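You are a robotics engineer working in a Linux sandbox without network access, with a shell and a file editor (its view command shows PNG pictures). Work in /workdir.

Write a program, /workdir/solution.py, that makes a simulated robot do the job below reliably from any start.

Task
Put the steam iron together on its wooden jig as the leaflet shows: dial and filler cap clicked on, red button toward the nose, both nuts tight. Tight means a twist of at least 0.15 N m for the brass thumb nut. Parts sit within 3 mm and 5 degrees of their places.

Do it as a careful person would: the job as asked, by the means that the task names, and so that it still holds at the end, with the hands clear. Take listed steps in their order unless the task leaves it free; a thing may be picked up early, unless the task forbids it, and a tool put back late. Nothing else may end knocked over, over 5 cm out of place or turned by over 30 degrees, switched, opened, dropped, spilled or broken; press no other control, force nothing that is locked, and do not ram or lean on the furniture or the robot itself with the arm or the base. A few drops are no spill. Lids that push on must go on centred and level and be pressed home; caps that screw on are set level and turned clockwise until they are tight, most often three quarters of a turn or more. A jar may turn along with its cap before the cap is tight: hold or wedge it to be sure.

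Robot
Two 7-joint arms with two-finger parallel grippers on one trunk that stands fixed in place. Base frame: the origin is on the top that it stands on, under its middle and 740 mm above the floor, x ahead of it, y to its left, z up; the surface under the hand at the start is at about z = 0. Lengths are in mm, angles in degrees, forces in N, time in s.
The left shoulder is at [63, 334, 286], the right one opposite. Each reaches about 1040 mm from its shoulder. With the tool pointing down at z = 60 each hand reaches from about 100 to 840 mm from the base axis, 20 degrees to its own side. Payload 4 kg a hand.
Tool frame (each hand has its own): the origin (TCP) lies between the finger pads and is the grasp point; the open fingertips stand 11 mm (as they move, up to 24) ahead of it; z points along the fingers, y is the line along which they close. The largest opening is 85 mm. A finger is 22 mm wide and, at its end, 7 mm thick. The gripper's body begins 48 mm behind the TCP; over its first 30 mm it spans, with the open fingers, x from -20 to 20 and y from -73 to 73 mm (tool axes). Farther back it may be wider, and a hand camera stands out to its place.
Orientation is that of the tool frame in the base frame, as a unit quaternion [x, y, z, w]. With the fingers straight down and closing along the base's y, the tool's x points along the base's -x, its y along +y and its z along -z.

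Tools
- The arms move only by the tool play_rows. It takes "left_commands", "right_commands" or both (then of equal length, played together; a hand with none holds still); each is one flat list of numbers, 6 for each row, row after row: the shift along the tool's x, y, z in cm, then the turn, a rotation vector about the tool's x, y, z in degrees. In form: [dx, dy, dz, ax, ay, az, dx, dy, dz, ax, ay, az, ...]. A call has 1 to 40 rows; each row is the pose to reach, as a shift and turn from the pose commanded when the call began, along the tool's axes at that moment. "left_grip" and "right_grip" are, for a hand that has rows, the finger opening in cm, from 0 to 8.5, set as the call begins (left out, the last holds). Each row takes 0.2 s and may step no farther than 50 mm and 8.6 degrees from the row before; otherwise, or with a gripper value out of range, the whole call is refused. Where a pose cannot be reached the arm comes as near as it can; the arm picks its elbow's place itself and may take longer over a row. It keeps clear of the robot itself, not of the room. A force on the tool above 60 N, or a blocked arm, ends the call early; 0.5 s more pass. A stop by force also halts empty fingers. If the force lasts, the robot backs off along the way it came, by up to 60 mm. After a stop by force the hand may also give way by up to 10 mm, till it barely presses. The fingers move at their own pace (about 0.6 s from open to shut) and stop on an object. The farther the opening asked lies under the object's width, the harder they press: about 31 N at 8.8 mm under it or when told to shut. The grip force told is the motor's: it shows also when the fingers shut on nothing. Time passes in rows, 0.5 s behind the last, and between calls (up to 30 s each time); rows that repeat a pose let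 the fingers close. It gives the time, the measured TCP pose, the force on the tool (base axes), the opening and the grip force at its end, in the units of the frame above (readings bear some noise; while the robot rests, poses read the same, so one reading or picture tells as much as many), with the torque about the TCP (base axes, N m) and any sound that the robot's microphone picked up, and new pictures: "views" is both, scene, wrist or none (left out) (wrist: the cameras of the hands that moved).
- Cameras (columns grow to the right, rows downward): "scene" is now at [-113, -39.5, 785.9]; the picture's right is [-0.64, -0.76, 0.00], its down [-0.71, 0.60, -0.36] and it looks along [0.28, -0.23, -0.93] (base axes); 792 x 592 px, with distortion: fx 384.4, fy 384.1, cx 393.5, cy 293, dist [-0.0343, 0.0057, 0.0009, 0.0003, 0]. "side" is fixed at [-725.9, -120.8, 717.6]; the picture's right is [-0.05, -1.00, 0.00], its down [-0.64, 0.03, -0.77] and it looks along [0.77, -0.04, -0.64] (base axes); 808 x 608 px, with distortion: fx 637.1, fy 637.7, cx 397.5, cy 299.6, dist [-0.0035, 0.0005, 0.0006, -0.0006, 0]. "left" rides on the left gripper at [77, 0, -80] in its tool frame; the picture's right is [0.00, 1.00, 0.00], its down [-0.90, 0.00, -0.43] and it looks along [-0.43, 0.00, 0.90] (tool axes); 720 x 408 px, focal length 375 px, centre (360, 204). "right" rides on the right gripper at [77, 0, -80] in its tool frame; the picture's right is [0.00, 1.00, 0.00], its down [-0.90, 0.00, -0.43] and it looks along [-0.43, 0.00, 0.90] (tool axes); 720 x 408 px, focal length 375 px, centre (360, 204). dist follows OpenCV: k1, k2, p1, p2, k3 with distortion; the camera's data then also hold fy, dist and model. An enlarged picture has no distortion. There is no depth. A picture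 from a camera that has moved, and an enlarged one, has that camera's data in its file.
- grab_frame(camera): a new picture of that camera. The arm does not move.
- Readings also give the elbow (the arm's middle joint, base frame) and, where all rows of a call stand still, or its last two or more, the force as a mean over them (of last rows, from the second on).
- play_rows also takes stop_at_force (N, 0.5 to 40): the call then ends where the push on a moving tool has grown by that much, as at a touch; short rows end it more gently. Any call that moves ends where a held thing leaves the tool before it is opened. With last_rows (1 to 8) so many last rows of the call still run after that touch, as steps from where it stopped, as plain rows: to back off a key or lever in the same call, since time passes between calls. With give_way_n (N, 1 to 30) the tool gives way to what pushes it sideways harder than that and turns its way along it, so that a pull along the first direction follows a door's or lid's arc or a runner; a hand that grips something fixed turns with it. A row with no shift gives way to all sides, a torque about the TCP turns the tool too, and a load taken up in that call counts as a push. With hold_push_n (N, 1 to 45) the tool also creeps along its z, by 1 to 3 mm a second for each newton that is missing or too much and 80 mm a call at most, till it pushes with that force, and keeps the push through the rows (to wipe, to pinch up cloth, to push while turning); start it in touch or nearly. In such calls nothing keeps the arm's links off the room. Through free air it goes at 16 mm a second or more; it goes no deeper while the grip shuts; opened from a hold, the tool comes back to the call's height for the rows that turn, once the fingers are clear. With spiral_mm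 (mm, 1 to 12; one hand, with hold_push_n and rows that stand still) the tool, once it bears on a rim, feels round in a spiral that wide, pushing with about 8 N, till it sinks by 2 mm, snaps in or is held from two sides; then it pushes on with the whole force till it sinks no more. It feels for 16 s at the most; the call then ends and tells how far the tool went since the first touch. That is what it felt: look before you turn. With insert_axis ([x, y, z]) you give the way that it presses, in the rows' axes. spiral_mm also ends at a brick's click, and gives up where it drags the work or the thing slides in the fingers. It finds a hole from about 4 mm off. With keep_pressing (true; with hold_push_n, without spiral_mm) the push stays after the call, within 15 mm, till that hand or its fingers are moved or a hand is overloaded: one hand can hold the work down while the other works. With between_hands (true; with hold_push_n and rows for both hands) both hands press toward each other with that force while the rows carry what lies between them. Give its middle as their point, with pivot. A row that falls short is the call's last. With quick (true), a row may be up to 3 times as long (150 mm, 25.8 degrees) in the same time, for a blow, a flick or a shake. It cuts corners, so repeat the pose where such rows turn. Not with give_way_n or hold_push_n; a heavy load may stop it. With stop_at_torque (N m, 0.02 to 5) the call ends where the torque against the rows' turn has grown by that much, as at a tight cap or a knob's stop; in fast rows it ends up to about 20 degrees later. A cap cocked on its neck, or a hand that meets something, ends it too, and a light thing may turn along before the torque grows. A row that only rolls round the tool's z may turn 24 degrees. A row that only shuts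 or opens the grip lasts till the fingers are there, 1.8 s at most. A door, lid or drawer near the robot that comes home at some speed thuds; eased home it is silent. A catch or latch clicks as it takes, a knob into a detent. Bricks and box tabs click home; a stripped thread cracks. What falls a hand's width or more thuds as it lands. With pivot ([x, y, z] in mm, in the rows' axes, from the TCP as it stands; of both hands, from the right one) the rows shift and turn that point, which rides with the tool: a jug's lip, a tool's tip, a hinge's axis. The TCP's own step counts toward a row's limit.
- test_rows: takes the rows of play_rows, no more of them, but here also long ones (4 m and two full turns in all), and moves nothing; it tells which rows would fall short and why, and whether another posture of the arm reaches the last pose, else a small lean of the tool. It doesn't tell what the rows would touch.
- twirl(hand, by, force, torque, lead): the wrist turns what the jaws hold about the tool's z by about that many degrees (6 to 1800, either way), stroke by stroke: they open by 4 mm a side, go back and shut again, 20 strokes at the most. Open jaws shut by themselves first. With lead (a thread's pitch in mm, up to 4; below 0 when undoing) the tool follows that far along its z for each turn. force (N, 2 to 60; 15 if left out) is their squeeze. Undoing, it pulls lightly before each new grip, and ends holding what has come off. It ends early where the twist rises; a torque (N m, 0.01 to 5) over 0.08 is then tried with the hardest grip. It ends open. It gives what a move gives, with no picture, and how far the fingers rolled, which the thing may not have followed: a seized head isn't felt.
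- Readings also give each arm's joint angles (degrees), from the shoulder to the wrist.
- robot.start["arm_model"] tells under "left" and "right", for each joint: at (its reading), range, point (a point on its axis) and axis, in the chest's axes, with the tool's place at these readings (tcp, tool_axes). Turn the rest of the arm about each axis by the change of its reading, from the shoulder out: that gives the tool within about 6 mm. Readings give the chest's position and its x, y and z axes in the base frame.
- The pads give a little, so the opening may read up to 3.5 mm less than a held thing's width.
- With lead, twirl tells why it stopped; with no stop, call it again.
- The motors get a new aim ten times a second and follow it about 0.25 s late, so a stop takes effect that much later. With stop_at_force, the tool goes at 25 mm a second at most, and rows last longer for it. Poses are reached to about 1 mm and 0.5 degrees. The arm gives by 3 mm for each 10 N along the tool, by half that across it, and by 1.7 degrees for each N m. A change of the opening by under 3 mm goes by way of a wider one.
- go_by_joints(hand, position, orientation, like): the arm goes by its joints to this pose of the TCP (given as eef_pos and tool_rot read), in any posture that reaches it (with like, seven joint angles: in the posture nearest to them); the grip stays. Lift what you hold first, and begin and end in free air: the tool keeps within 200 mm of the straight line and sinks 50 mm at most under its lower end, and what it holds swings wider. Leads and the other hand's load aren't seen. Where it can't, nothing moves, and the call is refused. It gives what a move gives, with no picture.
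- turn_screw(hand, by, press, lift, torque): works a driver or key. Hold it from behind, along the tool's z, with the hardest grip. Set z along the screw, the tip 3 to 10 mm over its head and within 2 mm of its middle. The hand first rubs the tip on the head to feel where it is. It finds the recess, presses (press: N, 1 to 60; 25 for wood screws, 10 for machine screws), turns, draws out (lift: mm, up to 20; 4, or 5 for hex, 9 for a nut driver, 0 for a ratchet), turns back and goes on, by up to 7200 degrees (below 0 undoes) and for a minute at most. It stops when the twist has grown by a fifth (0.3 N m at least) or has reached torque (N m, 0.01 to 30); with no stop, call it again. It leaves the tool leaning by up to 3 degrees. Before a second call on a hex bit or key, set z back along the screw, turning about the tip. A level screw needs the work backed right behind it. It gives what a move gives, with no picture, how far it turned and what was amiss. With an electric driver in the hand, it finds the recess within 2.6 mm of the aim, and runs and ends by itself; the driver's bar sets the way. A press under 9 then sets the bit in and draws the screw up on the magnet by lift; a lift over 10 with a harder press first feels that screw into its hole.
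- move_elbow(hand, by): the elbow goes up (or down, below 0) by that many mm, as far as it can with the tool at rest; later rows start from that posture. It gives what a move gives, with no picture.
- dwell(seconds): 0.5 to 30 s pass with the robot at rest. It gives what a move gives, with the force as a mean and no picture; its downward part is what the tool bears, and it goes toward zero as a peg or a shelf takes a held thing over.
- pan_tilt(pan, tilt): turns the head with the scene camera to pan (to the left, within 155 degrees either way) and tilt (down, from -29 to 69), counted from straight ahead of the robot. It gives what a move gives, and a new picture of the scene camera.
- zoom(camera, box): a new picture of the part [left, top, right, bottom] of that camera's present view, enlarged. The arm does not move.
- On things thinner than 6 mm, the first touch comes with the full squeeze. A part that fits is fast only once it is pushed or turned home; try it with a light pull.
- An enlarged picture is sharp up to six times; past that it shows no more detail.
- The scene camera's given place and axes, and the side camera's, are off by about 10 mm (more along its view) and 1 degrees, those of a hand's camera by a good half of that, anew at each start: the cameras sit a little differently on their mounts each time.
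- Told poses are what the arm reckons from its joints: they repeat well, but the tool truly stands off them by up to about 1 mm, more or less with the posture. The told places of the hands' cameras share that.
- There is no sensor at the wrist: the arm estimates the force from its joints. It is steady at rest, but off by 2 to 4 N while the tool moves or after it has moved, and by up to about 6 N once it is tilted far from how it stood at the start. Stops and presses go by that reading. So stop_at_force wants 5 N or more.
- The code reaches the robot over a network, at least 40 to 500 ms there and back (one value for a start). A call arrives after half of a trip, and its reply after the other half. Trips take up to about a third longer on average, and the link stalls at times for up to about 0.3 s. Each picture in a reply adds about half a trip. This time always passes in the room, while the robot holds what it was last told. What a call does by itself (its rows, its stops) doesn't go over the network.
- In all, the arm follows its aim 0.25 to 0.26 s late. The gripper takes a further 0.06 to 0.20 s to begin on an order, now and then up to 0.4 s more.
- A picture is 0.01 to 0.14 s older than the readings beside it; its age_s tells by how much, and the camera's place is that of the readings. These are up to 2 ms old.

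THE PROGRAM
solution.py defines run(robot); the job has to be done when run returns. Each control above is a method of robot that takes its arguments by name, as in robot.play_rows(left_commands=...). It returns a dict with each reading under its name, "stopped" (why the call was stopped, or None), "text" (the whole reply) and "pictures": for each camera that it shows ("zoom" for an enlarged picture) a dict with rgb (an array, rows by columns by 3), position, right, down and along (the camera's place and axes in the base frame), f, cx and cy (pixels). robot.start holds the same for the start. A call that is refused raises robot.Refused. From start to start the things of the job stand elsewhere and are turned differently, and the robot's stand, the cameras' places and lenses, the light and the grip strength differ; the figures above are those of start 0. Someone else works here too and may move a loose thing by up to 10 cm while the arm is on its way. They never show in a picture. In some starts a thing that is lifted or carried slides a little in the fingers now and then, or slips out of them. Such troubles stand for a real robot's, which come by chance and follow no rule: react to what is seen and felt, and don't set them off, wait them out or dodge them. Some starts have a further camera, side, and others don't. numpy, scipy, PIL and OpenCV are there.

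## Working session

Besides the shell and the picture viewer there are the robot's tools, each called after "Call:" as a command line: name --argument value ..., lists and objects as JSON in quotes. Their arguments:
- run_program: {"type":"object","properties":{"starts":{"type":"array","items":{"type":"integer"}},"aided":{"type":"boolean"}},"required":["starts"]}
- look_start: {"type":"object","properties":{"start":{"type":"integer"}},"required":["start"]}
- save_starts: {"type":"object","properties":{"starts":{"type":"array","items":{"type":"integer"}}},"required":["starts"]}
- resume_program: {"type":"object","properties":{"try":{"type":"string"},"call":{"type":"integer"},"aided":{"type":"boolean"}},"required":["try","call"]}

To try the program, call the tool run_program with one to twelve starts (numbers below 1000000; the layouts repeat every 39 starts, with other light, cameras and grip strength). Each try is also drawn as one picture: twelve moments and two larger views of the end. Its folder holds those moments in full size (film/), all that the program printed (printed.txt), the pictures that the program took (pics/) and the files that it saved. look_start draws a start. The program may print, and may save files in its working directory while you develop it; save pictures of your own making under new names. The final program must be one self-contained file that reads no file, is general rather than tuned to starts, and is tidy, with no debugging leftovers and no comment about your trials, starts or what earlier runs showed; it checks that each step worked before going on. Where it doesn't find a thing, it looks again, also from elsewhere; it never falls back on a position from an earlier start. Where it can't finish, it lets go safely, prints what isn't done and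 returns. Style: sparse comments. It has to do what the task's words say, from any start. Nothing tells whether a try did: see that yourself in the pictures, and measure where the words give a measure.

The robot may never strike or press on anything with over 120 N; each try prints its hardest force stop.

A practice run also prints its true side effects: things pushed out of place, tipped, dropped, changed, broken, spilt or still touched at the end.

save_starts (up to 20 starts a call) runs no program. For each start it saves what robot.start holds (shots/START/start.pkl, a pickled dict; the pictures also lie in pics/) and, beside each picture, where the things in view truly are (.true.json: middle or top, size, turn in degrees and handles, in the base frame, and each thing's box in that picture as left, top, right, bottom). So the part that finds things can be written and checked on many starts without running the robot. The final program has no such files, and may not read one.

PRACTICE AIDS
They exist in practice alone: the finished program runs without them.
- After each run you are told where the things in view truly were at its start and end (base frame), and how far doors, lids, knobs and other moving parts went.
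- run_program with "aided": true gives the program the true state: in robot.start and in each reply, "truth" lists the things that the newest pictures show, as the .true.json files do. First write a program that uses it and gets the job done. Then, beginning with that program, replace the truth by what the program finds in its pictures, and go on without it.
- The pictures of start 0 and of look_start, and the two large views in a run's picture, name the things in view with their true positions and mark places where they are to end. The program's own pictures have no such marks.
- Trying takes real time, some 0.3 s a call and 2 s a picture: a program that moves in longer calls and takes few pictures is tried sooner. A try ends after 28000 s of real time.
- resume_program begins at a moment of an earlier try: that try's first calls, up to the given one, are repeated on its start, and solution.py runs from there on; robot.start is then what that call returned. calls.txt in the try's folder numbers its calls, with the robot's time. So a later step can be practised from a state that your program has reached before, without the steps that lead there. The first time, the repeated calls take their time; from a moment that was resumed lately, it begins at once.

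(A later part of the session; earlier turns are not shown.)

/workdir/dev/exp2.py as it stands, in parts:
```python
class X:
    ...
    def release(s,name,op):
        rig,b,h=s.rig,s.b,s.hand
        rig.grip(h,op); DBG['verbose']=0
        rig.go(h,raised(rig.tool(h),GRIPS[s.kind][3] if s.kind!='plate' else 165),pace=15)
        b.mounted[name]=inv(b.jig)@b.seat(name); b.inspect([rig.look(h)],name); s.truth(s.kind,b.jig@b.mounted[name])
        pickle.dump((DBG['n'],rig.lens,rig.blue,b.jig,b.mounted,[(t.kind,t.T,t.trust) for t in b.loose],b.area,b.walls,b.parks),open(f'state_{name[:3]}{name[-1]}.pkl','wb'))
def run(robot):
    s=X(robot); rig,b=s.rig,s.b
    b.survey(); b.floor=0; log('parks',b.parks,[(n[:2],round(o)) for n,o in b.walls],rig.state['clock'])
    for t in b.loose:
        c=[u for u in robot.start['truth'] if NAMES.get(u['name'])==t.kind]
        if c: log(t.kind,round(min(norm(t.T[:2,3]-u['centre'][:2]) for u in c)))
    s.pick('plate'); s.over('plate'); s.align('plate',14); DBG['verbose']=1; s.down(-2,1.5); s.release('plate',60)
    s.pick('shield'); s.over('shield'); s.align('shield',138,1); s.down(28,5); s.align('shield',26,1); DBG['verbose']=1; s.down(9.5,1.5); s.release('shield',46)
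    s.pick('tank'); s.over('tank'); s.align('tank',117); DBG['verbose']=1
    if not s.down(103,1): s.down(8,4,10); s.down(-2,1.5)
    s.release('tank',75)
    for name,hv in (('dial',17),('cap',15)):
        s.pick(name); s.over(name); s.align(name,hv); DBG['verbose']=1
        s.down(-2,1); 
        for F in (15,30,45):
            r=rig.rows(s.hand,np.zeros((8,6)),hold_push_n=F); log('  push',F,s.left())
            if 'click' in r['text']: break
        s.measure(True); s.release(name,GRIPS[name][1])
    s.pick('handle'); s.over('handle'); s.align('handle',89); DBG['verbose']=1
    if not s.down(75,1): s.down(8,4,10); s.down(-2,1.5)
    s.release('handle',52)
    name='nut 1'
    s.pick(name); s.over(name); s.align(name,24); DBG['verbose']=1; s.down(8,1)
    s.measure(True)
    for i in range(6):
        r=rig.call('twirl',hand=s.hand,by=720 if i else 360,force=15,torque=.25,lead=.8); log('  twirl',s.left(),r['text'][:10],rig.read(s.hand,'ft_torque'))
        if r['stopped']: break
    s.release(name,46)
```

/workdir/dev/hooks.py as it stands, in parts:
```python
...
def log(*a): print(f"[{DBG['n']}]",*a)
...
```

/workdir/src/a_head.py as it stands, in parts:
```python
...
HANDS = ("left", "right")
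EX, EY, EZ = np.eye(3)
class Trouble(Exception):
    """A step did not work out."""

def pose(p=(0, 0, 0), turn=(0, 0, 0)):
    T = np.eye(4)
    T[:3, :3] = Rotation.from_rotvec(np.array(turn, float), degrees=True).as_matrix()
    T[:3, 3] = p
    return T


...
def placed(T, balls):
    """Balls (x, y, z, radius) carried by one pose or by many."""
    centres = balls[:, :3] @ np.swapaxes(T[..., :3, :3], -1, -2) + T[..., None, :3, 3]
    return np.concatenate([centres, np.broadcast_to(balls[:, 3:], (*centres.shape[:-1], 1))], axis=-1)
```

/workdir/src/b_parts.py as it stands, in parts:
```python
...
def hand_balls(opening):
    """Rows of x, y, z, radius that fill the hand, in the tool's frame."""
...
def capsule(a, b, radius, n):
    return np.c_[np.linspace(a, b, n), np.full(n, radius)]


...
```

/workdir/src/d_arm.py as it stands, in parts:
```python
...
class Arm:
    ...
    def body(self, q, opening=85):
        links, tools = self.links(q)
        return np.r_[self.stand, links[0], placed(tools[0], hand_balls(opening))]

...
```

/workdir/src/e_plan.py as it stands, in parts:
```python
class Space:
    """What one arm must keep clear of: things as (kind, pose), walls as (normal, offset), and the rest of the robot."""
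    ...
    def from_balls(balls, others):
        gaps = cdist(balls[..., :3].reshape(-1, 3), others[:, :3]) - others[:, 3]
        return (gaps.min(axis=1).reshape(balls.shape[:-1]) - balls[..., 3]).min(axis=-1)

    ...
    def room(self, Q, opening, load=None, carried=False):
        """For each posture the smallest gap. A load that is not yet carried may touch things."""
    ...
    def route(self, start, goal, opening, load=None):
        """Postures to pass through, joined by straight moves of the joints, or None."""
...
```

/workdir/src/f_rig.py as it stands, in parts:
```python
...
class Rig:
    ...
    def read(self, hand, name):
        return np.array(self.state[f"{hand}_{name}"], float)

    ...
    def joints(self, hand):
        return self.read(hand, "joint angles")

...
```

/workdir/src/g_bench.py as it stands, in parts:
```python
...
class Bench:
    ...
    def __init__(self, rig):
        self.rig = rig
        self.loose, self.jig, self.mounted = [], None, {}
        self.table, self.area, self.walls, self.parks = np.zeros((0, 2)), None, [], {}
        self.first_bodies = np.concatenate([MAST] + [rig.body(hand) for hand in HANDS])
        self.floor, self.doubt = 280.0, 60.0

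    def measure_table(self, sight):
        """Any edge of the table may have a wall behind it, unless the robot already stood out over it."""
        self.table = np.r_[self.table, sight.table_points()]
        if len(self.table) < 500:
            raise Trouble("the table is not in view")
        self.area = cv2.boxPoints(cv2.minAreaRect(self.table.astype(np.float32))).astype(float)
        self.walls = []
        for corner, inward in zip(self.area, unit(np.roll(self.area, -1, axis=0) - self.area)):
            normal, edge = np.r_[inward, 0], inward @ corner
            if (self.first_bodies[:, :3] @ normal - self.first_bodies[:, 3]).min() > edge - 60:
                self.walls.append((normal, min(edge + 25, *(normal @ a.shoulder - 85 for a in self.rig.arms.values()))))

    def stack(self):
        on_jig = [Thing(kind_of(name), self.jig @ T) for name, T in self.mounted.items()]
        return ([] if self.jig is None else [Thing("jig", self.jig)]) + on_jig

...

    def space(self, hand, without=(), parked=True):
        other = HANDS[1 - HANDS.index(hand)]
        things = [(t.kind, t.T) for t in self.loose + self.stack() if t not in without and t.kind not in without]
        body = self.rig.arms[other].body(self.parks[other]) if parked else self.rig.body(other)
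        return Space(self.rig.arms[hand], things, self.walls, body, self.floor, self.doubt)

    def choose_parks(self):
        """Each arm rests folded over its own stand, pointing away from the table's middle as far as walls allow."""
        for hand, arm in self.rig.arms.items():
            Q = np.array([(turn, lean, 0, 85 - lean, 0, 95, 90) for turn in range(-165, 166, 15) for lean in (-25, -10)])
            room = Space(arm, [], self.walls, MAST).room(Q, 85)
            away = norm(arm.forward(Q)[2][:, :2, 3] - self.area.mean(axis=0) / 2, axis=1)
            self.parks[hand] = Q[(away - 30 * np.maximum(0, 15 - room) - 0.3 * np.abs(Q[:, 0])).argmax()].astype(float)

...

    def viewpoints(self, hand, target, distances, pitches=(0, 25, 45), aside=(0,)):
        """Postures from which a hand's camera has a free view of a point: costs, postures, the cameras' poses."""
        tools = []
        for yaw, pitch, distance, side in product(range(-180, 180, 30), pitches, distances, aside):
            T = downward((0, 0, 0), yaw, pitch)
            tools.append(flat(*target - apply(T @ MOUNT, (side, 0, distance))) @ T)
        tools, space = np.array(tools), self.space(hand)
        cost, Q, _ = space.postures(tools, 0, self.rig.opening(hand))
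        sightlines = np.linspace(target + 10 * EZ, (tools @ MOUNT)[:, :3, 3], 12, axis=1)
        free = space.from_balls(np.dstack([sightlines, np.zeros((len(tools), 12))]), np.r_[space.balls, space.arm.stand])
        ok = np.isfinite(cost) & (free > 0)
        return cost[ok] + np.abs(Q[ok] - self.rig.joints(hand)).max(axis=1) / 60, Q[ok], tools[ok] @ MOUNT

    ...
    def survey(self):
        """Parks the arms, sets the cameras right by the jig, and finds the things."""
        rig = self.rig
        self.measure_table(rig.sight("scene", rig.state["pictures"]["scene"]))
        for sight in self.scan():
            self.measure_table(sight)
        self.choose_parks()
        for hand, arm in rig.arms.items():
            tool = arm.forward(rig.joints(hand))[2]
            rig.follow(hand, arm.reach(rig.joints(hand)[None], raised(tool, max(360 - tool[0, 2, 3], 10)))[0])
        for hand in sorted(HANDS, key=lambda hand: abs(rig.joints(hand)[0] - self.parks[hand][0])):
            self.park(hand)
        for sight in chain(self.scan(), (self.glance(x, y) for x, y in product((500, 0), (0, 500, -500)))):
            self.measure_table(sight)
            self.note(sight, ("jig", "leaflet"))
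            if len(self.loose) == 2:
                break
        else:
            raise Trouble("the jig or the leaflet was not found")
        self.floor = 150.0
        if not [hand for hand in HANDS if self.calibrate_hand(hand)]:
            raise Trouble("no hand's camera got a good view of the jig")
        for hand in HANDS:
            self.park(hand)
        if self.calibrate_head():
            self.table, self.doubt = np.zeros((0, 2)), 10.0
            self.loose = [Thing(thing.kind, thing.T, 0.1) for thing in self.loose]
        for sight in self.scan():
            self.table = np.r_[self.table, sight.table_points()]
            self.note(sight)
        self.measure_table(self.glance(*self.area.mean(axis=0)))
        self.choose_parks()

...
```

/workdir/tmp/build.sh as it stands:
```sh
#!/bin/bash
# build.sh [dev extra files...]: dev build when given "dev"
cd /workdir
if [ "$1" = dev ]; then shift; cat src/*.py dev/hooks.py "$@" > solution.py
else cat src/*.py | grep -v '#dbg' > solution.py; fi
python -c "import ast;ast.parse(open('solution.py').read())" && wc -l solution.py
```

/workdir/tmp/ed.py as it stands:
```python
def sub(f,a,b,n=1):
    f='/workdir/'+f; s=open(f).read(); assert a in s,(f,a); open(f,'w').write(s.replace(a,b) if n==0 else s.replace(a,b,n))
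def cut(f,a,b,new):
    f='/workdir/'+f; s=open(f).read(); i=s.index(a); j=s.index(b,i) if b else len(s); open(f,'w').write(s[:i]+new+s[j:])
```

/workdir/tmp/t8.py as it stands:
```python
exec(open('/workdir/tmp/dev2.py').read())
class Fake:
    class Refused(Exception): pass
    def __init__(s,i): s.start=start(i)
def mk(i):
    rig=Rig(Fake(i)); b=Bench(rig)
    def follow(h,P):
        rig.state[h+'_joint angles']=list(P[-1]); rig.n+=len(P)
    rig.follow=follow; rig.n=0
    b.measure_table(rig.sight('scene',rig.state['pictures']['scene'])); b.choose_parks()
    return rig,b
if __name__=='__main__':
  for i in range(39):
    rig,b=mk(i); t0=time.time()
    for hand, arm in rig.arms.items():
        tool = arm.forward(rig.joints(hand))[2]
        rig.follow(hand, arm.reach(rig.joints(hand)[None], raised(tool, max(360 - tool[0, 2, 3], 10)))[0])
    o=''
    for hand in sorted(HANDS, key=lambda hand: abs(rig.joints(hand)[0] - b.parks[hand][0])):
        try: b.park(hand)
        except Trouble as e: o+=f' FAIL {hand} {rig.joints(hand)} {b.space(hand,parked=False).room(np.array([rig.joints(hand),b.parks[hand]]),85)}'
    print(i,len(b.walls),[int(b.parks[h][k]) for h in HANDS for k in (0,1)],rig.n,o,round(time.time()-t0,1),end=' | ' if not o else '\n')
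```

```bash
cd /workdir && python - <<'E'
exec(open('tmp/ed.py').read())
f='src/g_bench.py'
cut(f,'            normal, edge = np.r_[inward','    def stack(','''            normal, edge = np.r_[inward, 0], inward @ corner
            reached = (self.first_bodies[:, :3] @ normal - self.first_bodies[:, 3]).min()
            if reached > edge - 50:
                self.walls.append((normal, min(edge + self.doubt / 2 + 10, reached - 22)))

''')
cut(f,'    def space(','    def viewpoints(','''    def space(self, hand, without=(), now=False):
        """The other arm counts as it stands now, or else as folded out of the way."""
        other = self.rig.arms[other_than(hand)]
        column = np.r_[other.stand, capsule(other.shoulder, other.shoulder + 350 * EZ, 50, 8)]
        things = [(t.kind, t.T) for t in self.loose + self.stack() if t not in without and t.kind not in without]
        return Space(self.rig.arms[hand], things, self.walls, self.rig.body(other_than(hand)) if now else column,
                     self.floor, self.doubt)

    def park(self, hand, avoid=None):
        """Folds an arm high over its own stand, turned away from the balls to avoid."""
        q, space = self.rig.joints(hand), self.space(hand, now=True)
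        Q = np.array([q] + [(turn, lean, 0, 80 - lean, 0, 100, q[6])
                            for turn in range(-165, 166, 15) for lean in (-25, -10, 10)])
        links, tools = space.arm.links(Q)
        bodies = np.concatenate([links, placed(tools, hand_balls(85))], axis=1)
        gap = np.zeros(len(Q)) if avoid is None else np.minimum(space.from_balls(bodies[:, 4:], avoid), 110)
        cost = np.abs(Q - q)[:, :6].max(axis=1) / 4 + np.abs(Q[:, 1] + 10) / 2 - gap
        cost[1:] += np.where(space.room(Q[1:], 85) > 10, 5, np.inf)
        cost[0] += 0 if tools[0, 2, 3] > 410 and q[1] < 16 else 1000
        for k in np.argsort(cost)[:8]:
            way = space.route(q, Q[k], self.rig.opening(hand)) if k else []
            if way is not None:
                return self.rig.follow(hand, way)

    def travel(self, hand, posture, load=None):
        arm, start, opening = self.rig.arms[hand], self.rig.joints(hand), self.rig.opening(hand)
        way = self.space(hand).route(start, posture, opening, load)
        if way is not None:
            passed = np.concatenate([np.linspace(a, b, 6) for a, b in zip([start, *way], way)])
            self.park(other_than(hand), np.concatenate([arm.body(q) for q in passed]))
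            way = self.space(hand, now=True).route(start, posture, opening, load)
        if way is None:
            raise Trouble(f"there is no way for the {hand} arm")
        self.rig.follow(hand, way)

''')
sub(f,'        self.choose_parks()\n','',0)
sub(f,'''        for hand in sorted(HANDS, key=lambda hand: abs(rig.joints(hand)[0] - self.parks[hand][0])):
''','''        for hand in HANDS:
''')
sub(f,'self.walls, self.parks = np.zeros((0, 2)), None, [], {}','self.walls = np.zeros((0, 2)), None, []')
sub(f,'''        for hand in HANDS:
            self.park(hand)
        if self.calibrate_head''','''        for hand in HANDS:
            self.park(hand, capsule((0, 0, 600), self.jig[:3, 3], 150, 8))
        if self.calibrate_head''')
sub(f,'''        for hand in HANDS:
            self.park(hand)
''','''        for hand in HANDS:
            self.park(hand, capsule((0, 0, 600), (*self.area.mean(axis=0), 0), 150, 8))
''')
sub('src/a_head.py','def pose(','''def other_than(hand):
    return HANDS[1 - HANDS.index(hand)]


def pose(''')
sub('dev/exp2.py',"log('parks',b.parks,","log('walls',")
sub('dev/exp2.py',",b.walls,b.parks)",",b.walls)")
sub('tmp/t8.py','; b.choose_parks()','')
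cut('tmp/t8.py','    for hand in sorted(',None,'''    for hand in HANDS: b.park(hand,capsule((0, 0, 600), (*b.area.mean(axis=0), 0), 150, 8))
    print(i,len(b.walls),[int(rig.joints(h)[k]) for h in HANDS for k in (0,1)],rig.n,round(time.time()-t0,1),end=' | ')
''')
E
python tmp/t8.py; tmp/build.sh dev dev/exp2.py
```

```text
0 4 [30, 10, 15, -10] 4 0.0 | 1 3 [0, -10, 0, -10] 4 0.0 | 2 3 [15, -10, -30, 10] 4 0.0 | 3 3 [-45, 10, 0, -10] 4 0.1 | 4 3 [0, -10, 0, -10] 4 0.0 | 5 2 [0, -10, 0, -10] 4 0.0 | 6 3 [15, -10, 0, -10] 4 0.0 | 7 3 [0, -10, -120, 10] 4 0.0 | 8 3 [0, -10, 15, -10] 4 0.0 | 9 3 [0, -10, 0, -10] 4 0.0 | 10 3 [-30, 10, 0, -10] 4 0.1 | 11 3 [0, -10, 0, -10] 4 0.0 | 12 4 [15, 10, 0, -10] 4 0.0 | 13 3 [0, -10, -120, 10] 4 0.0 | 14 3 [0, -10, -45, 10] 4 0.1 | 15 3 [0, -10, 0, -10] 4 0.0 | 16 3 [0, -10, -120, 10] 4 0.0 | 17 3 [-45, 10, 0, -10] 4 0.1 | 18 3 [15, -10, 0, -10] 4 0.0 | 19 3 [0, -10, -60, 10] 4 0.0 | 20 3 [0, -10, 165, -10] 5 0.0 | 21 2 [0, -10, 0, -10] 4 0.0 | 22 3 [0, -10, 0, -10] 4 0.0 | 23 3 [0, -10, 0, -10] 4 0.0 | 24 3 [0, -10, 0, -10] 4 0.0 | 25 3 [-45, 10, 0, -10] 4 0.1 | 26 3 [0, -10, 0, -10] 4 0.0 | 27 3 [-150, -10, 0, -10] 5 0.1 | 28 3 [0, -10, -45, 10] 4 0.0 | 29 3 [0, -10, 0, -10] 4 0.0 | 30 2 [0, -10, 0, -10] 4 0.0 | 31 3 [0, -10, 0, -10] 4 0.0 | 32 3 [0, -10, -45, 10] 4 0.0 | 33 3 [0, -10, 0, -10] 4 0.0 | 34 3 [0, -10, -45, 10] 4 0.0 | 35 4 [0, -10, 0, -10] 4 0.0 | 36 4 [0, -10, 0, -10] 4 0.0 | 37 3 [0, -10, 15, -10] 4 0.0 | 38 3 [0, -10, 0, -10] 4 0.0 | 1220 solution.py
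```

Call:
run_program --starts '[28]' --aided true

```text
start 28: the program crashed; ended at 175 s after 101 calls; force stops 0; side effects: none; picture: runs/008_start28/film.png
truly, at the start (base frame, mm): sole plate middle [189.0, 173.0, 67.0], turned 163.0 degrees; cream heat shield middle [210.0, -635.0, 9.0], turned -91.0 degrees; green water tank middle [448.0, 123.0, 19.0], turned 110.0 degrees; grey handle middle [479.0, -583.0, 33.0], turned -177.0 degrees; black heat dial middle [471.0, -490.0, 8.0], turned 55.0 degrees; yellow filler cap middle [473.0, -239.0, 8.0], turned 4.0 degrees; brass thumb nut middle [451.0, -358.0, 7.0], turned 75.0 degrees; brass thumb nut middle [517.0, -341.0, 7.0], turned -46.0 degrees; leaflet middle [663.0, -252.0, 133.0], turned -86.0 degrees
truly, at the end (base frame, mm): sole plate middle [310.0, -259.0, 79.0], turned -90.0 degrees; cream heat shield middle [210.0, -635.0, 9.0], turned -91.0 degrees; green water tank middle [448.0, 123.0, 19.0], turned 110.0 degrees; grey handle middle [479.0, -583.0, 33.0], turned -177.0 degrees; black heat dial middle [471.0, -490.0, 8.0], turned 55.0 degrees; yellow filler cap middle [473.0, -239.0, 8.0], turned 4.0 degrees; brass thumb nut middle [451.0, -358.0, 7.0], turned 75.0 degrees; brass thumb nut middle [517.0, -341.0, 7.0], turned -46.0 degrees; leaflet middle [663.0, -252.0, 133.0], turned -86.0 degrees
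 [29.0, 164.0] est [187.56 174.02  29.77] 163.19 0.56
[84] over 1.0825974359586956 [  18.27   14.28   -1.05  135.07    1.86   30.62 -110.61]
[88]   held 0.91 215 [-0.38 -0.15  0.59  0.07 -0.17  0.31] se [0.08 0.05 0.16 0.04 0.2  0.1 ] lean 0.18
[88]    TRUE plate [310.0, -257.0, 95.0] -90.0 1 [26.0, 163.0] est [ 309.64 -258.46   28.39] -89.76 0.18
[88]   inspect 1.0 76 [ 0.   -0.03  0.02 -0.    0.04 -0.05]
[88]   off [-0.88 -0.43  2.36] [-0.18  0.03  0.32]
[93]   held 0.92 215 [ 0.   -0.    0.    0.   -0.01  0.  ] se [0.08 0.05 0.16 0.04 0.2  0.1 ] lean 0.13
[93]    TRUE plate [311.0, -258.0, 92.0] -90.0 0 [24.0, 159.0] est [ 310.94 -259.26   25.3 ] -89.76 0.13
[93]   inspect 1.0 66 [ 1.17  0.16  0.05 -0.    0.03 -0.03]
[93]   off [-1.25  0.72 -0.77] [0.03 0.12 0.35]
[98]  > play_rows {'stop_at_force': 7} t 170.2 [ 310.5 -247.6   44.4] F [ 0.4 -1.6 -4.1] w 40.0 24.2 | stopped in row 12 (right hand): the force on the tool changed by as much as was asked; the commanded pose now lies on the row's line, as far along as the tool got | right joints allow a turn about the tool's z of: [150.0, -360.0] / stopped in row 12 (right hand): the force on the tool changed by as much as was asked; the commanded pose now lies on the row's line, as far along as the tool got
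[98]   down -2 [ 0.03 -0.03 -1.25] stopped in row 12 (right hand): the force on the tool changed by as much as was asked; the commanded pose now lies on the row's line, as far along as the tool got
[99]  > play_rows {'right_grip': 6.0} t 171.8 [ 310.6 -247.6   44.4] F [ 0.3 -1.6  1.1] w 60.8 0.0 | None | right joints allow a turn about the tool's z of: [150.0, -360.0]
[101]   inspect 0.88 964 [-1.51 -0.43 -0.79 -0.02  0.12  0.06] pl[ 0.36  0.44  1.43  0.07  0.13 -0.14]
[101]    TRUE plate [310.0, -259.0, 79.0] -90.0 0 [12.0, 146.0] est [ 310.23 -259.35   12.71] -90.19 0.15
Traceback (most recent call last):
  File "solution.py", line 1200, in run
    s.pick('shield'); s.over('shield'); s.align('shield',138,1); s.down(28,5); s.align('shield',26,1); DBG['verbose']=1; s.down(9.5,1.5); s.release('shield',46)
    ~~~~~~^^^^^^^^^^
  File "solution.py", line 1149, in pick
    c,h,t,g,hi=best; log('plan',name,h,round(c,1),hi)
    ^^^^^^^^^^
ValueError: not enough values to unpack (expected 5, got 1)
```

```bash
cd /workdir && wc -l src/*.py dev/*.py tmp/*.py && cat runs/008_start28/printed.txt | cut -c1-260 | head -150
```

```text
    78 src/a_head.py
    72 src/b_mesh.py
   107 src/b_parts.py
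    99 src/c_view.py
   155 src/c_zfind.py
    88 src/d_arm.py
   132 src/e_plan.py
   113 src/f_rig.py
   249 src/g_bench.py
    17 dev/exp1.py
   102 dev/exp2.py
    25 dev/hooks.py
     8 tmp/col.py
    41 tmp/dev.py
    42 tmp/dev2.py
     4 tmp/ed.py
    28 tmp/fit2.py
    28 tmp/fitjig.py
    38 tmp/fitparts.py
    25 tmp/hand.py
    51 tmp/kin0.py
    98 tmp/l.py
    47 tmp/lib0.py
    16 tmp/mont.py
    13 tmp/ortho.py
    12 tmp/rect.py
    18 tmp/t1.py
    42 tmp/t2.py
    28 tmp/t3.py
    21 tmp/t4.py
    25 tmp/t5.py
    18 tmp/t6.py
    14 tmp/t7.py
    20 tmp/t8.py
    17 tmp/tab.py
  1891 total
[9] note scene  MISSING leaflet jig plate shield tank dial cap handle nut
[10] note scene ji(340,-268,-90|0.78) le(701,-258,-87|0.74) MISSING plate shield tank dial cap handle nut
[33] calibrated left 5 [ 0.32 -0.22 -4.08 -0.77 -0.11 -0.19] [ 309.73 -261.16] -90.01 0.91 [0.24 0.27 0.07 0.04 0.04 0.03 0.03 0.03 0.03]
[52] calibrated right 5 [-3.31  0.12 -8.23 -0.78 -0.08 -0.29] [ 310.1  -259.34] -90.04 0.95 [0.25 0.47 0.09 0.07 0.04 0.02 0.04 0.03 0.03]
[55] head [-11.82   7.1   -4.41] [-1.16  0.24  0.1 ] 0.96
[57]    hole 0.99 [ 474.66 -236.4 ]
[58]    hole 0.22 [ 516.07 -338.61]
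[59]    hole 0.21 [ 449.58 -355.69]
[59] note scene ca(475,-237|0.74) di(472,-489|0.71) ha(480,-583,-177|0.67) le(666,-249,-87|0.65) nu(516,-339|0.65) nu(450,-355|0.64) pl(189,176,164|0.37) ta(449,130,110|0.67) MISSING shield
[61]    hole 0.99 [ 472.91 -238.38]
[62]    hole 0.19 [ 447.83 -356.88]
[62] note scene ca(473,-239|0.76) di(470,-490|0.73) ha(478,-584,-177|0.67) le(662,-252,-87|0.70) nu(448,-357|0.64) nu(516,-339|0.63) pl(189,174,163|0.73) ta(448,125,110|0.70) MISSING shield
[63] walls [(array([0., 1.]), -933), (array([-1.,  0.]), -779), (array([-0., -1.]), -442)] 111.2
[63] cap 0
[63] plate 1
[63] dial 1
[63] leaflet 1
[63] tank 2
[63] handle 1
[63] nut 3
[63] nut 3
[63] plan plate right 1.9 [74.09 33.66 -0.07 80.71  0.04 65.63 89.11]
[69] note right ca(473,-239|0.73) di(470,-490|0.70) ha(478,-584,-177|0.66) le(662,-252,-87|0.68) nu(448,-357|0.62) nu(516,-339|0.62) pl(189,174,163|0.71) ta(448,125,110|0.68) MISSING shield
[69] plan plate right 1.2 [74.09 33.66 -0.07 80.71  0.04 65.63 89.11]
[71]   close look [-0.34  0.05  0.  ] 0.73
[71]    TRUE plate [189.0, 173.0, 67.0] 163.0 0 [0.0, 134.0] est [189.58 173.37   0.  ] 163.52 0.0
[73]  > play_rows {'stop_at_force': 7} t 131.6 [201.8 170.7  32. ] F [-1.3 -0.8  0.3] w 65.9 0.1 | None | right joints allow a turn about the tool's z of: [200.0, -130.0]
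[73]   at grasp [-0.48  0.91 -0.07]
[74]  > play_rows {} t 132.6 [201.3 169.5  32.2] F [-1.2 -0.9  0.1] w 65.9 0.1 | None | right joints allow a turn about the tool's z of: [200.0, -130.0]
[75]  > play_rows {} t 133.7 [200.3 170.1  32.2] F [-0.9 -1.3  0.4] w 65.9 0.1 | None | right joints allow a turn about the tool's z of: [200.0, -130.0]
[76]  > play_rows {} t 134.8 [201.5 170.1  31.3] F [ 0.2 -1.2  1. ] w 65.9 0.1 | None | right joints allow a turn about the tool's z of: [200.0, -130.0]
[77]  > play_rows {} t 135.8 [201.4 170.2  32.4] F [-0.2 -1.5  1. ] w 66.2 0.1 | None | right joints allow a turn about the tool's z of: [200.0, -130.0]
[78]  > play_rows {'right_grip': 0.0} t 137.5 [201.4 170.1  32.3] F [-0.6 -2.4  2.4] w 40.0 24.5 | None | right joints allow a turn about the tool's z of: [200.0, -130.0]
[80]   held 0.88 177 [ 0.66 -0.73  0.69 -0.12  0.75  0.01] se [0.11 0.07 0.2  0.06 0.27 0.13] lean 0.67
[80]    TRUE plate [190.0, 173.0, 67.0] 164.0 0 [0.0, 134.0] est [189.25 174.38   0.66] 163.47 0.67
[81]  > play_rows {} t 140.7 [200.4 170.1  62. ] F [-0.7 -0.3 -4.9] w 40.0 23.8 | None | right joints allow a turn about the tool's z of: [200.0, -130.0]
[82]   weight [-0.5 -0.2 -4.7] [0.15 0.02 0.04]
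[83]   held 0.73 49 [ 0.4   0.19 -0.44 -0.06  0.02 -0.28] se [1.24 0.38 1.58 0.32 0.85 0.75] lean 0.56
[83]    TRUE plate [189.0, 173.0, 97.0] 164.0 0 [29.0, 164.0] est [187.56 174.02  29.77] 163.19 0.56
[84] over 1.0825974359586956 [  18.27   14.28   -1.05  135.07    1.86   30.62 -110.61]
[88]   held 0.91 215 [-0.38 -0.15  0.59  0.07 -0.17  0.31] se [0.08 0.05 0.16 0.04 0.2  0.1 ] lean 0.18
[88]    TRUE plate [310.0, -257.0, 95.0] -90.0 1 [26.0, 163.0] est [ 309.64 -258.46   28.39] -89.76 0.18
[88]   inspect 1.0 76 [ 0.   -0.03  0.02 -0.    0.04 -0.05]
[88]   off [-0.88 -0.43  2.36] [-0.18  0.03  0.32]
[93]   held 0.92 215 [ 0.   -0.    0.    0.   -0.01  0.  ] se [0.08 0.05 0.16 0.04 0.2  0.1 ] lean 0.13
[93]    TRUE plate [311.0, -258.0, 92.0] -90.0 0 [24.0, 159.0] est [ 310.94 -259.26   25.3 ] -89.76 0.13
[93]   inspect 1.0 66 [ 1.17  0.16  0.05 -0.    0.03 -0.03]
[93]   off [-1.25  0.72 -0.77] [0.03 0.12 0.35]
[98]  > play_rows {'stop_at_force': 7} t 170.2 [ 310.5 -247.6   44.4] F [ 0.4 -1.6 -4.1] w 40.0 24.2 | stopped in row 12 (right hand): the force on the tool changed by as much as was asked; the commanded pose now lies on the row's line, as far along as the too
[98]   down -2 [ 0.03 -0.03 -1.25] stopped in row 12 (right hand): the force on the tool changed by as much as was asked; the commanded pose now lies on the row's line, as far along as the tool got
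[99]  > play_rows {'right_grip': 6.0} t 171.8 [ 310.6 -247.6   44.4] F [ 0.3 -1.6  1.1] w 60.8 0.0 | None | right joints allow a turn about the tool's z of: [150.0, -360.0]
[101]   inspect 0.88 964 [-1.51 -0.43 -0.79 -0.02  0.12  0.06] pl[ 0.36  0.44  1.43  0.07  0.13 -0.14]
[101]    TRUE plate [310.0, -259.0, 79.0] -90.0 0 [12.0, 146.0] est [ 310.23 -259.35   12.71] -90.19 0.15
Traceback (most recent call last):
  File "solution.py", line 1200, in run
    s.pick('shield'); s.over('shield'); s.align('shield',138,1); s.down(28,5); s.align('shield',26,1); DBG['verbose']=1; s.down(9.5,1.5); s.release('shield',46)
    ~~~~~~^^^^^^^^^^
  File "solution.py", line 1149, in pick
    c,h,t,g,hi=best; log('plan',name,h,round(c,1),hi)
    ^^^^^^^^^^
ValueError: not enough values to unpack (expected 5, got 1)
```

```bash
cd /workdir && cat src/a_head.py src/b_mesh.py src/b_parts.py
```

```text
"""Puts the steam iron together on its jig. Lengths in mm, angles in degrees, poses as 4x4 matrices."""
from collections import Counter
from contextlib import suppress
from dataclasses import dataclass
from itertools import chain, product

import cv2
import numpy as np
from numpy.linalg import inv, norm
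from scipy.sparse.csgraph import dijkstra
from scipy.spatial.distance import cdist
from scipy.spatial.transform import Rotation

HANDS = ("left", "right")
EX, EY, EZ = np.eye(3)


class Trouble(Exception):
    """A step did not work out."""


def other_than(hand):
    return HANDS[1 - HANDS.index(hand)]


def pose(p=(0, 0, 0), turn=(0, 0, 0)):
    T = np.eye(4)
    T[:3, :3] = Rotation.from_rotvec(np.array(turn, float), degrees=True).as_matrix()
    T[:3, 3] = p
    return T


def nudge(x):
    return pose(x[:3], x[3:6])


def flat(x, y, z=0.0, yaw=0.0):
    return pose((x, y, z), (0, 0, yaw))


def downward(p, yaw, pitch=0.0, roll=0.0):
    """Fingers down, the camera toward yaw. Pitch raises the camera's side."""
    return pose(p, (0, 0, yaw)) @ np.diag([1.0, -1, -1, 1]) @ pose(turn=(0, pitch, 0)) @ pose(turn=(roll, 0, 0))


def raised(T, dz):
    return flat(0, 0, dz) @ T


def apply(T, points):
    return np.asarray(points, float) @ T[:3, :3].T + T[:3, 3]


def turn_of(T):
    return Rotation.from_matrix(T[:3, :3]).as_rotvec(degrees=True)


def yaw_of(T):
    return np.degrees(np.arctan2(T[1, 0], T[0, 0]))


def lean_of(T):
    return np.degrees(np.arccos(np.clip(T[2, 2], -1, 1)))


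def unit(v):
    return v / (norm(v, axis=-1, keepdims=True) + 1e-12)


def wrap(angle):
    return (angle + 180) % 360 - 180



def placed(T, balls):
    """Balls (x, y, z, radius) carried by one pose or by many."""
    centres = balls[:, :3] @ np.swapaxes(T[..., :3, :3], -1, -2) + T[..., None, :3, 3]
    return np.concatenate([centres, np.broadcast_to(balls[:, 3:], (*centres.shape[:-1], 1))], axis=-1)

# ---------------------------------------------------------------- shapes

def ring(xy, z):
    return np.c_[xy, np.full(len(xy), float(z))]


def circle(x, y, r, z, n=20):
    a = np.arange(n) * 2 * np.pi / n
    return ring(np.c_[x + r * np.cos(a), y + r * np.sin(a)], z)


def rect(x0, x1, half, z, cut=0.0):
    if cut:
        return outline([x0, x0 + cut, x1 - cut, x1], [half - cut, half, half, half - cut], z)
    return outline([x0, x1], [half, half], z)


def outline(xs, halves, z):
    xs, halves = np.array(xs, float), np.array(halves, float)
    return ring(np.c_[np.r_[xs, xs[::-1]], np.r_[-halves, halves[::-1]]], z)


def lathe(x, y, profile, n=20):
    return [circle(x, y, r, z, n) for r, z in profile]


class Shape:
    """Convex solids (stacks of rings) and flat marks (ring, +1 if darker inside), sampled along their edges."""

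    def __init__(self, solids, marks=(), spacing=3.0, counts=None):
        self.planes, edges = [], []
        for k, rings in enumerate(solids):
            V = np.array(rings)
            W = np.roll(V, -1, axis=1)
            side = unit(np.cross(W[:-1] - V[1:], W[1:] - V[:-1]))
            lid = np.tile(EZ, (1, V.shape[1], 1))
            face = np.concatenate([-lid, side, lid])
            for a, b, n1, n2 in ((V, W, face[:-1], face[1:]), (V[:-1], V[1:], side, np.roll(side, 1, axis=1))):
                e = np.concatenate([a, b, n1, n2], axis=2).reshape(-1, 12)
                edges.append(np.c_[e, np.full(len(e), k), np.zeros(len(e))])
            normals = np.r_[side.reshape(-1, 3), [-EZ, EZ]]
            self.planes.append((normals, (normals @ V.reshape(-1, 3).T).max(axis=1)))
        for V, polarity in marks:
            up = np.tile(EZ, (len(V), 1))
            edges.append(np.c_[V, np.roll(V, -1, axis=0), up, up, np.full(len(V), -1), np.full(len(V), polarity)])
        e = np.concatenate(edges)
        span = e[:, 3:6] - e[:, :3]
        self.counts = np.maximum(1, np.round(norm(span, axis=1) / spacing)).astype(int) if counts is None else counts
        i = np.repeat(np.arange(len(e)), self.counts)
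        along = (np.arange(len(i)) - (np.cumsum(self.counts) - self.counts)[i] + 0.5) / self.counts[i]
        self.points, self.tangents = e[i, :3] + span[i] * along[:, None], unit(span)[i]
        self.n1, self.n2, self.owner, self.polarity = e[i, 6:9], e[i, 9:12], e[i, 12], e[i, 13]
        self.sharp = ((self.n1 * self.n2).sum(axis=1) < 0.62) | (self.owner < 0)

    def hides(self, points, eye, owner=None):
        hidden = np.zeros(len(points), bool)
        for k, (normals, offsets) in enumerate(self.planes):
            a = points @ normals.T - offsets + 0.3
            b = normals @ eye - offsets + 0.3
            t = a / np.where(np.abs(a - b) < 1e-9, 1e-9, a - b)
            enter = np.where(a > 0, np.where(b < 0, t, 2), 0).max(axis=1)
            leave = np.where((b > 0) & (a <= 0), t, 1).min(axis=1)
            hidden |= (enter < leave) & (True if owner is None else owner != k)
        return hidden

    def seen_from(self, eye):
        ray = unit(eye - self.points)
        a, b = (ray * self.n1).sum(axis=1), (ray * self.n2).sum(axis=1)
        i = np.flatnonzero((a * b < 0) | (self.sharp & (a > 0.1) & (b > 0.1)))
        return i[~self.hides(self.points[i], eye, self.owner[i])]


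# The iron's frame: x toward the nose, z up from the sole's underside. Each part's own frame has its foot at z = 0.
STATIONS = np.array([0, 17, 37, 61, 90, 120, 147.5, 173, 195, 215, 232, 250]) / 250
BEAM = np.array([45.9, 50.9, 53.7, 55, 54.9, 52.9, 48.25, 40.7, 31.8, 22.1, 12.5, 1]) / 55
JIG_TOP, STUDS, STUD_TOP = 12.0, (-90.0, 35.0), 134.0
COARSE = [0, 3, 6, 11]


def boat(x0, x1, half, z, pick=slice(None)):
    return outline(x0 + STATIONS[pick] * (x1 - x0), BEAM[pick] * half, z)


def box(x0, x1, half, z0, z1):
    return [rect(x0, x1, half, z0), rect(x0, x1, half, z1)]


def leg(foot, head):
    x0, x1, half = head
    return [rect(*foot, 1.5, 2), rect(*head, 36.5, 2), rect(x0 + 2, x1 - 2, half - 2, 41, 2)]


BOARD = [rect(-160, 140, 75, 0, 1), rect(-160, 140, 75, 10.8, 1), rect(-158.8, 138.8, 73.8, JIG_TOP, 0.5)]
PEGS = [lathe(x, side * y, [(5.9, JIG_TOP), (5.9, 15.5), (4.3, 18.2)], 12)
        for x, y in ((-132.1, 25), (-60.1, 62.3), (75.2, 37.3)) for side in (1, -1)]
SCREWS = [(circle(x, y, 3.9, 12.5, 10), 0) for x in (-148, 128) for y in (63, -63)]
RODS = [lathe(x, 0, [(2.45, 22), (2.45, STUD_TOP - 2), (1.45, STUD_TOP)], 12) for x in STUDS]
SHAPES = {
    "jig": Shape([BOARD] + PEGS, [(boat(-125, 125, 55, 12.1), 1)] + SCREWS),
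    "plate": Shape([[boat(-122.4, 122.4, 53.5, 0), boat(-125, 125, 55, 6)],
                    box(-105, 50, 20, 6, 18) + [rect(-103, 48, 18, 22)]] + RODS),
    "shield": Shape([[boat(-125, 125, 55, 0), boat(-125, 125, 55, 11.7), boat(-121.7, 120.8, 51.4, 18)]],
                    [(rect(-105.6, 50.6, 20.55, 18), 0)]),
    "tank": Shape([[boat(-113, 112, 29.4, 0), boat(-113, 112, 29.4, 22), boat(-110, 107.5, 26.05, 28)],
                   lathe(72, 0, [(7.5, 28), (7.5, 32.6), (4, 35)]), lathe(-28, 0, [(4, 28), (4, 35), (2.2, 37)])],
                  [(circle(x, 0, 3.15, 28), 1) for x in STUDS] + [(circle(72, 0, 3.4, 35.1), 1)], 2.5),
    "handle": Shape([[rect(-78.4, 75.5, 9.9, 41, 2), rect(-81, 78, 14.9, 45.7, 5), rect(-81, 78, 14.9, 60.3, 5),
                      rect(-78.4, 75.5, 9.9, 65, 2)],
                     leg((-83.3, -41.2, 18.8), (-80.7, -47, 19.1)), leg((47.5, 81, 13.6), (50, 76, 14))],
                    [(circle(x, 0, 3.15, 65), 1) for x in (-62.5, 62.5)] + [(rect(25.5, 41.5, 7, 65.8), 0)], 2),
    "dial": Shape([lathe(0, 0, [(19.4, 0), (19.4, 7), (19, 13), (18.4, 15), (16.5, 16)], 36)],
                  [(circle(0, 0, 13, 16.1, 60), -1)], 1.5),
    "cap": Shape([lathe(0, 0, [(12, 0), (12, 14), (11.4, 15.4), (10, 16)], 48)], (), 1.5),
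    "nut": Shape([lathe(0, 0, [(11.4, 0), (11.4, 12.5), (11.1, 13)], 48)], [(circle(0, 0, 2.85, 13, 30), 1)], 1.5),
    "leaflet": Shape([[rect(-210, 210, 2, 0) + [0, -94, 0], rect(-210, 210, 2, 265) + [0, 58, 0]]], (), 12),
}
HULLS = {
    "jig": Shape([box(-160, 140, 75, 0, 18)], (), 10),
    "plate": Shape([[boat(-125, 130, 57, z, COARSE) for z in (0, 6)], box(-105, 50, 20, 6, 22)]
                   + [box(x - 2.5, x + 2.5, 2.5, 22, STUD_TOP) for x in STUDS], (), 20),
    "shield": Shape([[boat(-125, 130, 57, z, COARSE) for z in (0, 18)]], (), 20),
    "tank": Shape([[boat(-113, 117, 31, z, COARSE) for z in (0, 30)]], (), 20),
    "handle": Shape([box(-83, 81, 19, 0, 66)], (), 20),
    "dial": Shape([lathe(0, 0, [(21, 0), (21, 16)], 8)], (), 20),
    "cap": Shape([lathe(0, 0, [(13, 0), (13, 16)], 8)], (), 20),
    "nut": Shape([lathe(0, 0, [(13, 0), (13, 13)], 8)], (), 20),
    "leaflet": Shape([[rect(-210, 210, 96, 0), rect(-210, 210, 3, 265) + [0, 58, 0]]], (), 20),
}
SEATS = {"plate": flat(0, 0, 0), "shield": flat(0, 0, 6), "tank": flat(0, 0, 24), "dial": flat(-28, 0, 52),
         "cap": flat(72, 0, 52), "handle": flat(-27.5, 0, 52), "nut 1": flat(STUDS[0], 0, 117),
         "nut 2": flat(STUDS[1], 0, 117)}
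ROUND = ("dial", "cap", "nut")


def kind_of(name):
    return name.split()[0]


# ---------------------------------------------------------------- the robot's body

MOUNT = pose((77, 0, -80), (0, -25.5, 0)) @ pose(turn=(0, 0, 90))


def fingertip(opening):
    """How far the fingertips stand ahead of the TCP: they swing forward as they shut."""
    return np.sqrt(57.15 ** 2 - (opening / 2 - 5.15) ** 2) - 32.26


def fingers(opening):
    """The fingers as solids in the tool's frame, a little too large, to mask them in the hand's pictures."""
    tip, y = fingertip(opening), opening / 2
    solids = []
    for side in (1, -1):
        solids.append([r + [0, side * (y + 7), 0] for r in box(-13.5, 13.5, 9.5, tip - 40, tip + 2.5)])
        solids.append([r + [0, side * (y + 14), 0] for r in box(-22, 22, 22, tip - 75, tip - 33)])
    return Shape(solids, (), 100)


def hand_balls(opening):
    """Rows of x, y, z, radius that fill the hand, in the tool's frame."""
    tip, y = fingertip(opening), opening / 2
    balls = [(0, 0, -z, 40) for z in (100, 130, 160)] + [(0, 0, -z, 47) for z in (200, 240, 275)]
    balls += [(85, 0, -100, 23), (55, 0, -113, 11), (55, 0, -155, 22)]
    for s in (1, -1):
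        balls += [(x, s * (y + 4), tip - 4, 4) for x in (-7, 7)]
        balls += [(x, s * (y + 6.5), tip - z, 7) for x in (-4, 4) for z in (13, 23, 33)]
        balls += [(x, s * b, z, 12) for x in (-9, 9) for b, z in ((y + 18, tip - 47), (y / 2 + 38, -58), (55, -80))]
        balls += [(0, s * 18, -72, 25), (-42, s * 7, -96, 16), (-42, s * 7, -112, 16), (55, s * 32, -155, 22)]
    return np.array(balls, float)


def capsule(a, b, radius, n):
    return np.c_[np.linspace(a, b, n), np.full(n, radius)]


MAST = np.r_[capsule((0, 0, 5), (0, 0, 45), 52, 3), capsule((-105, 11, 105), (54, 11, 105), 16, 11),
             capsule((-105, -11, 105), (54, -11, 105), 16, 11), [(-85, 0, 110, 40)],
             capsule((-5, 0, 130), (-157, 0, 720), 26, 24), [(-120, 0, 770, 85)]]
```

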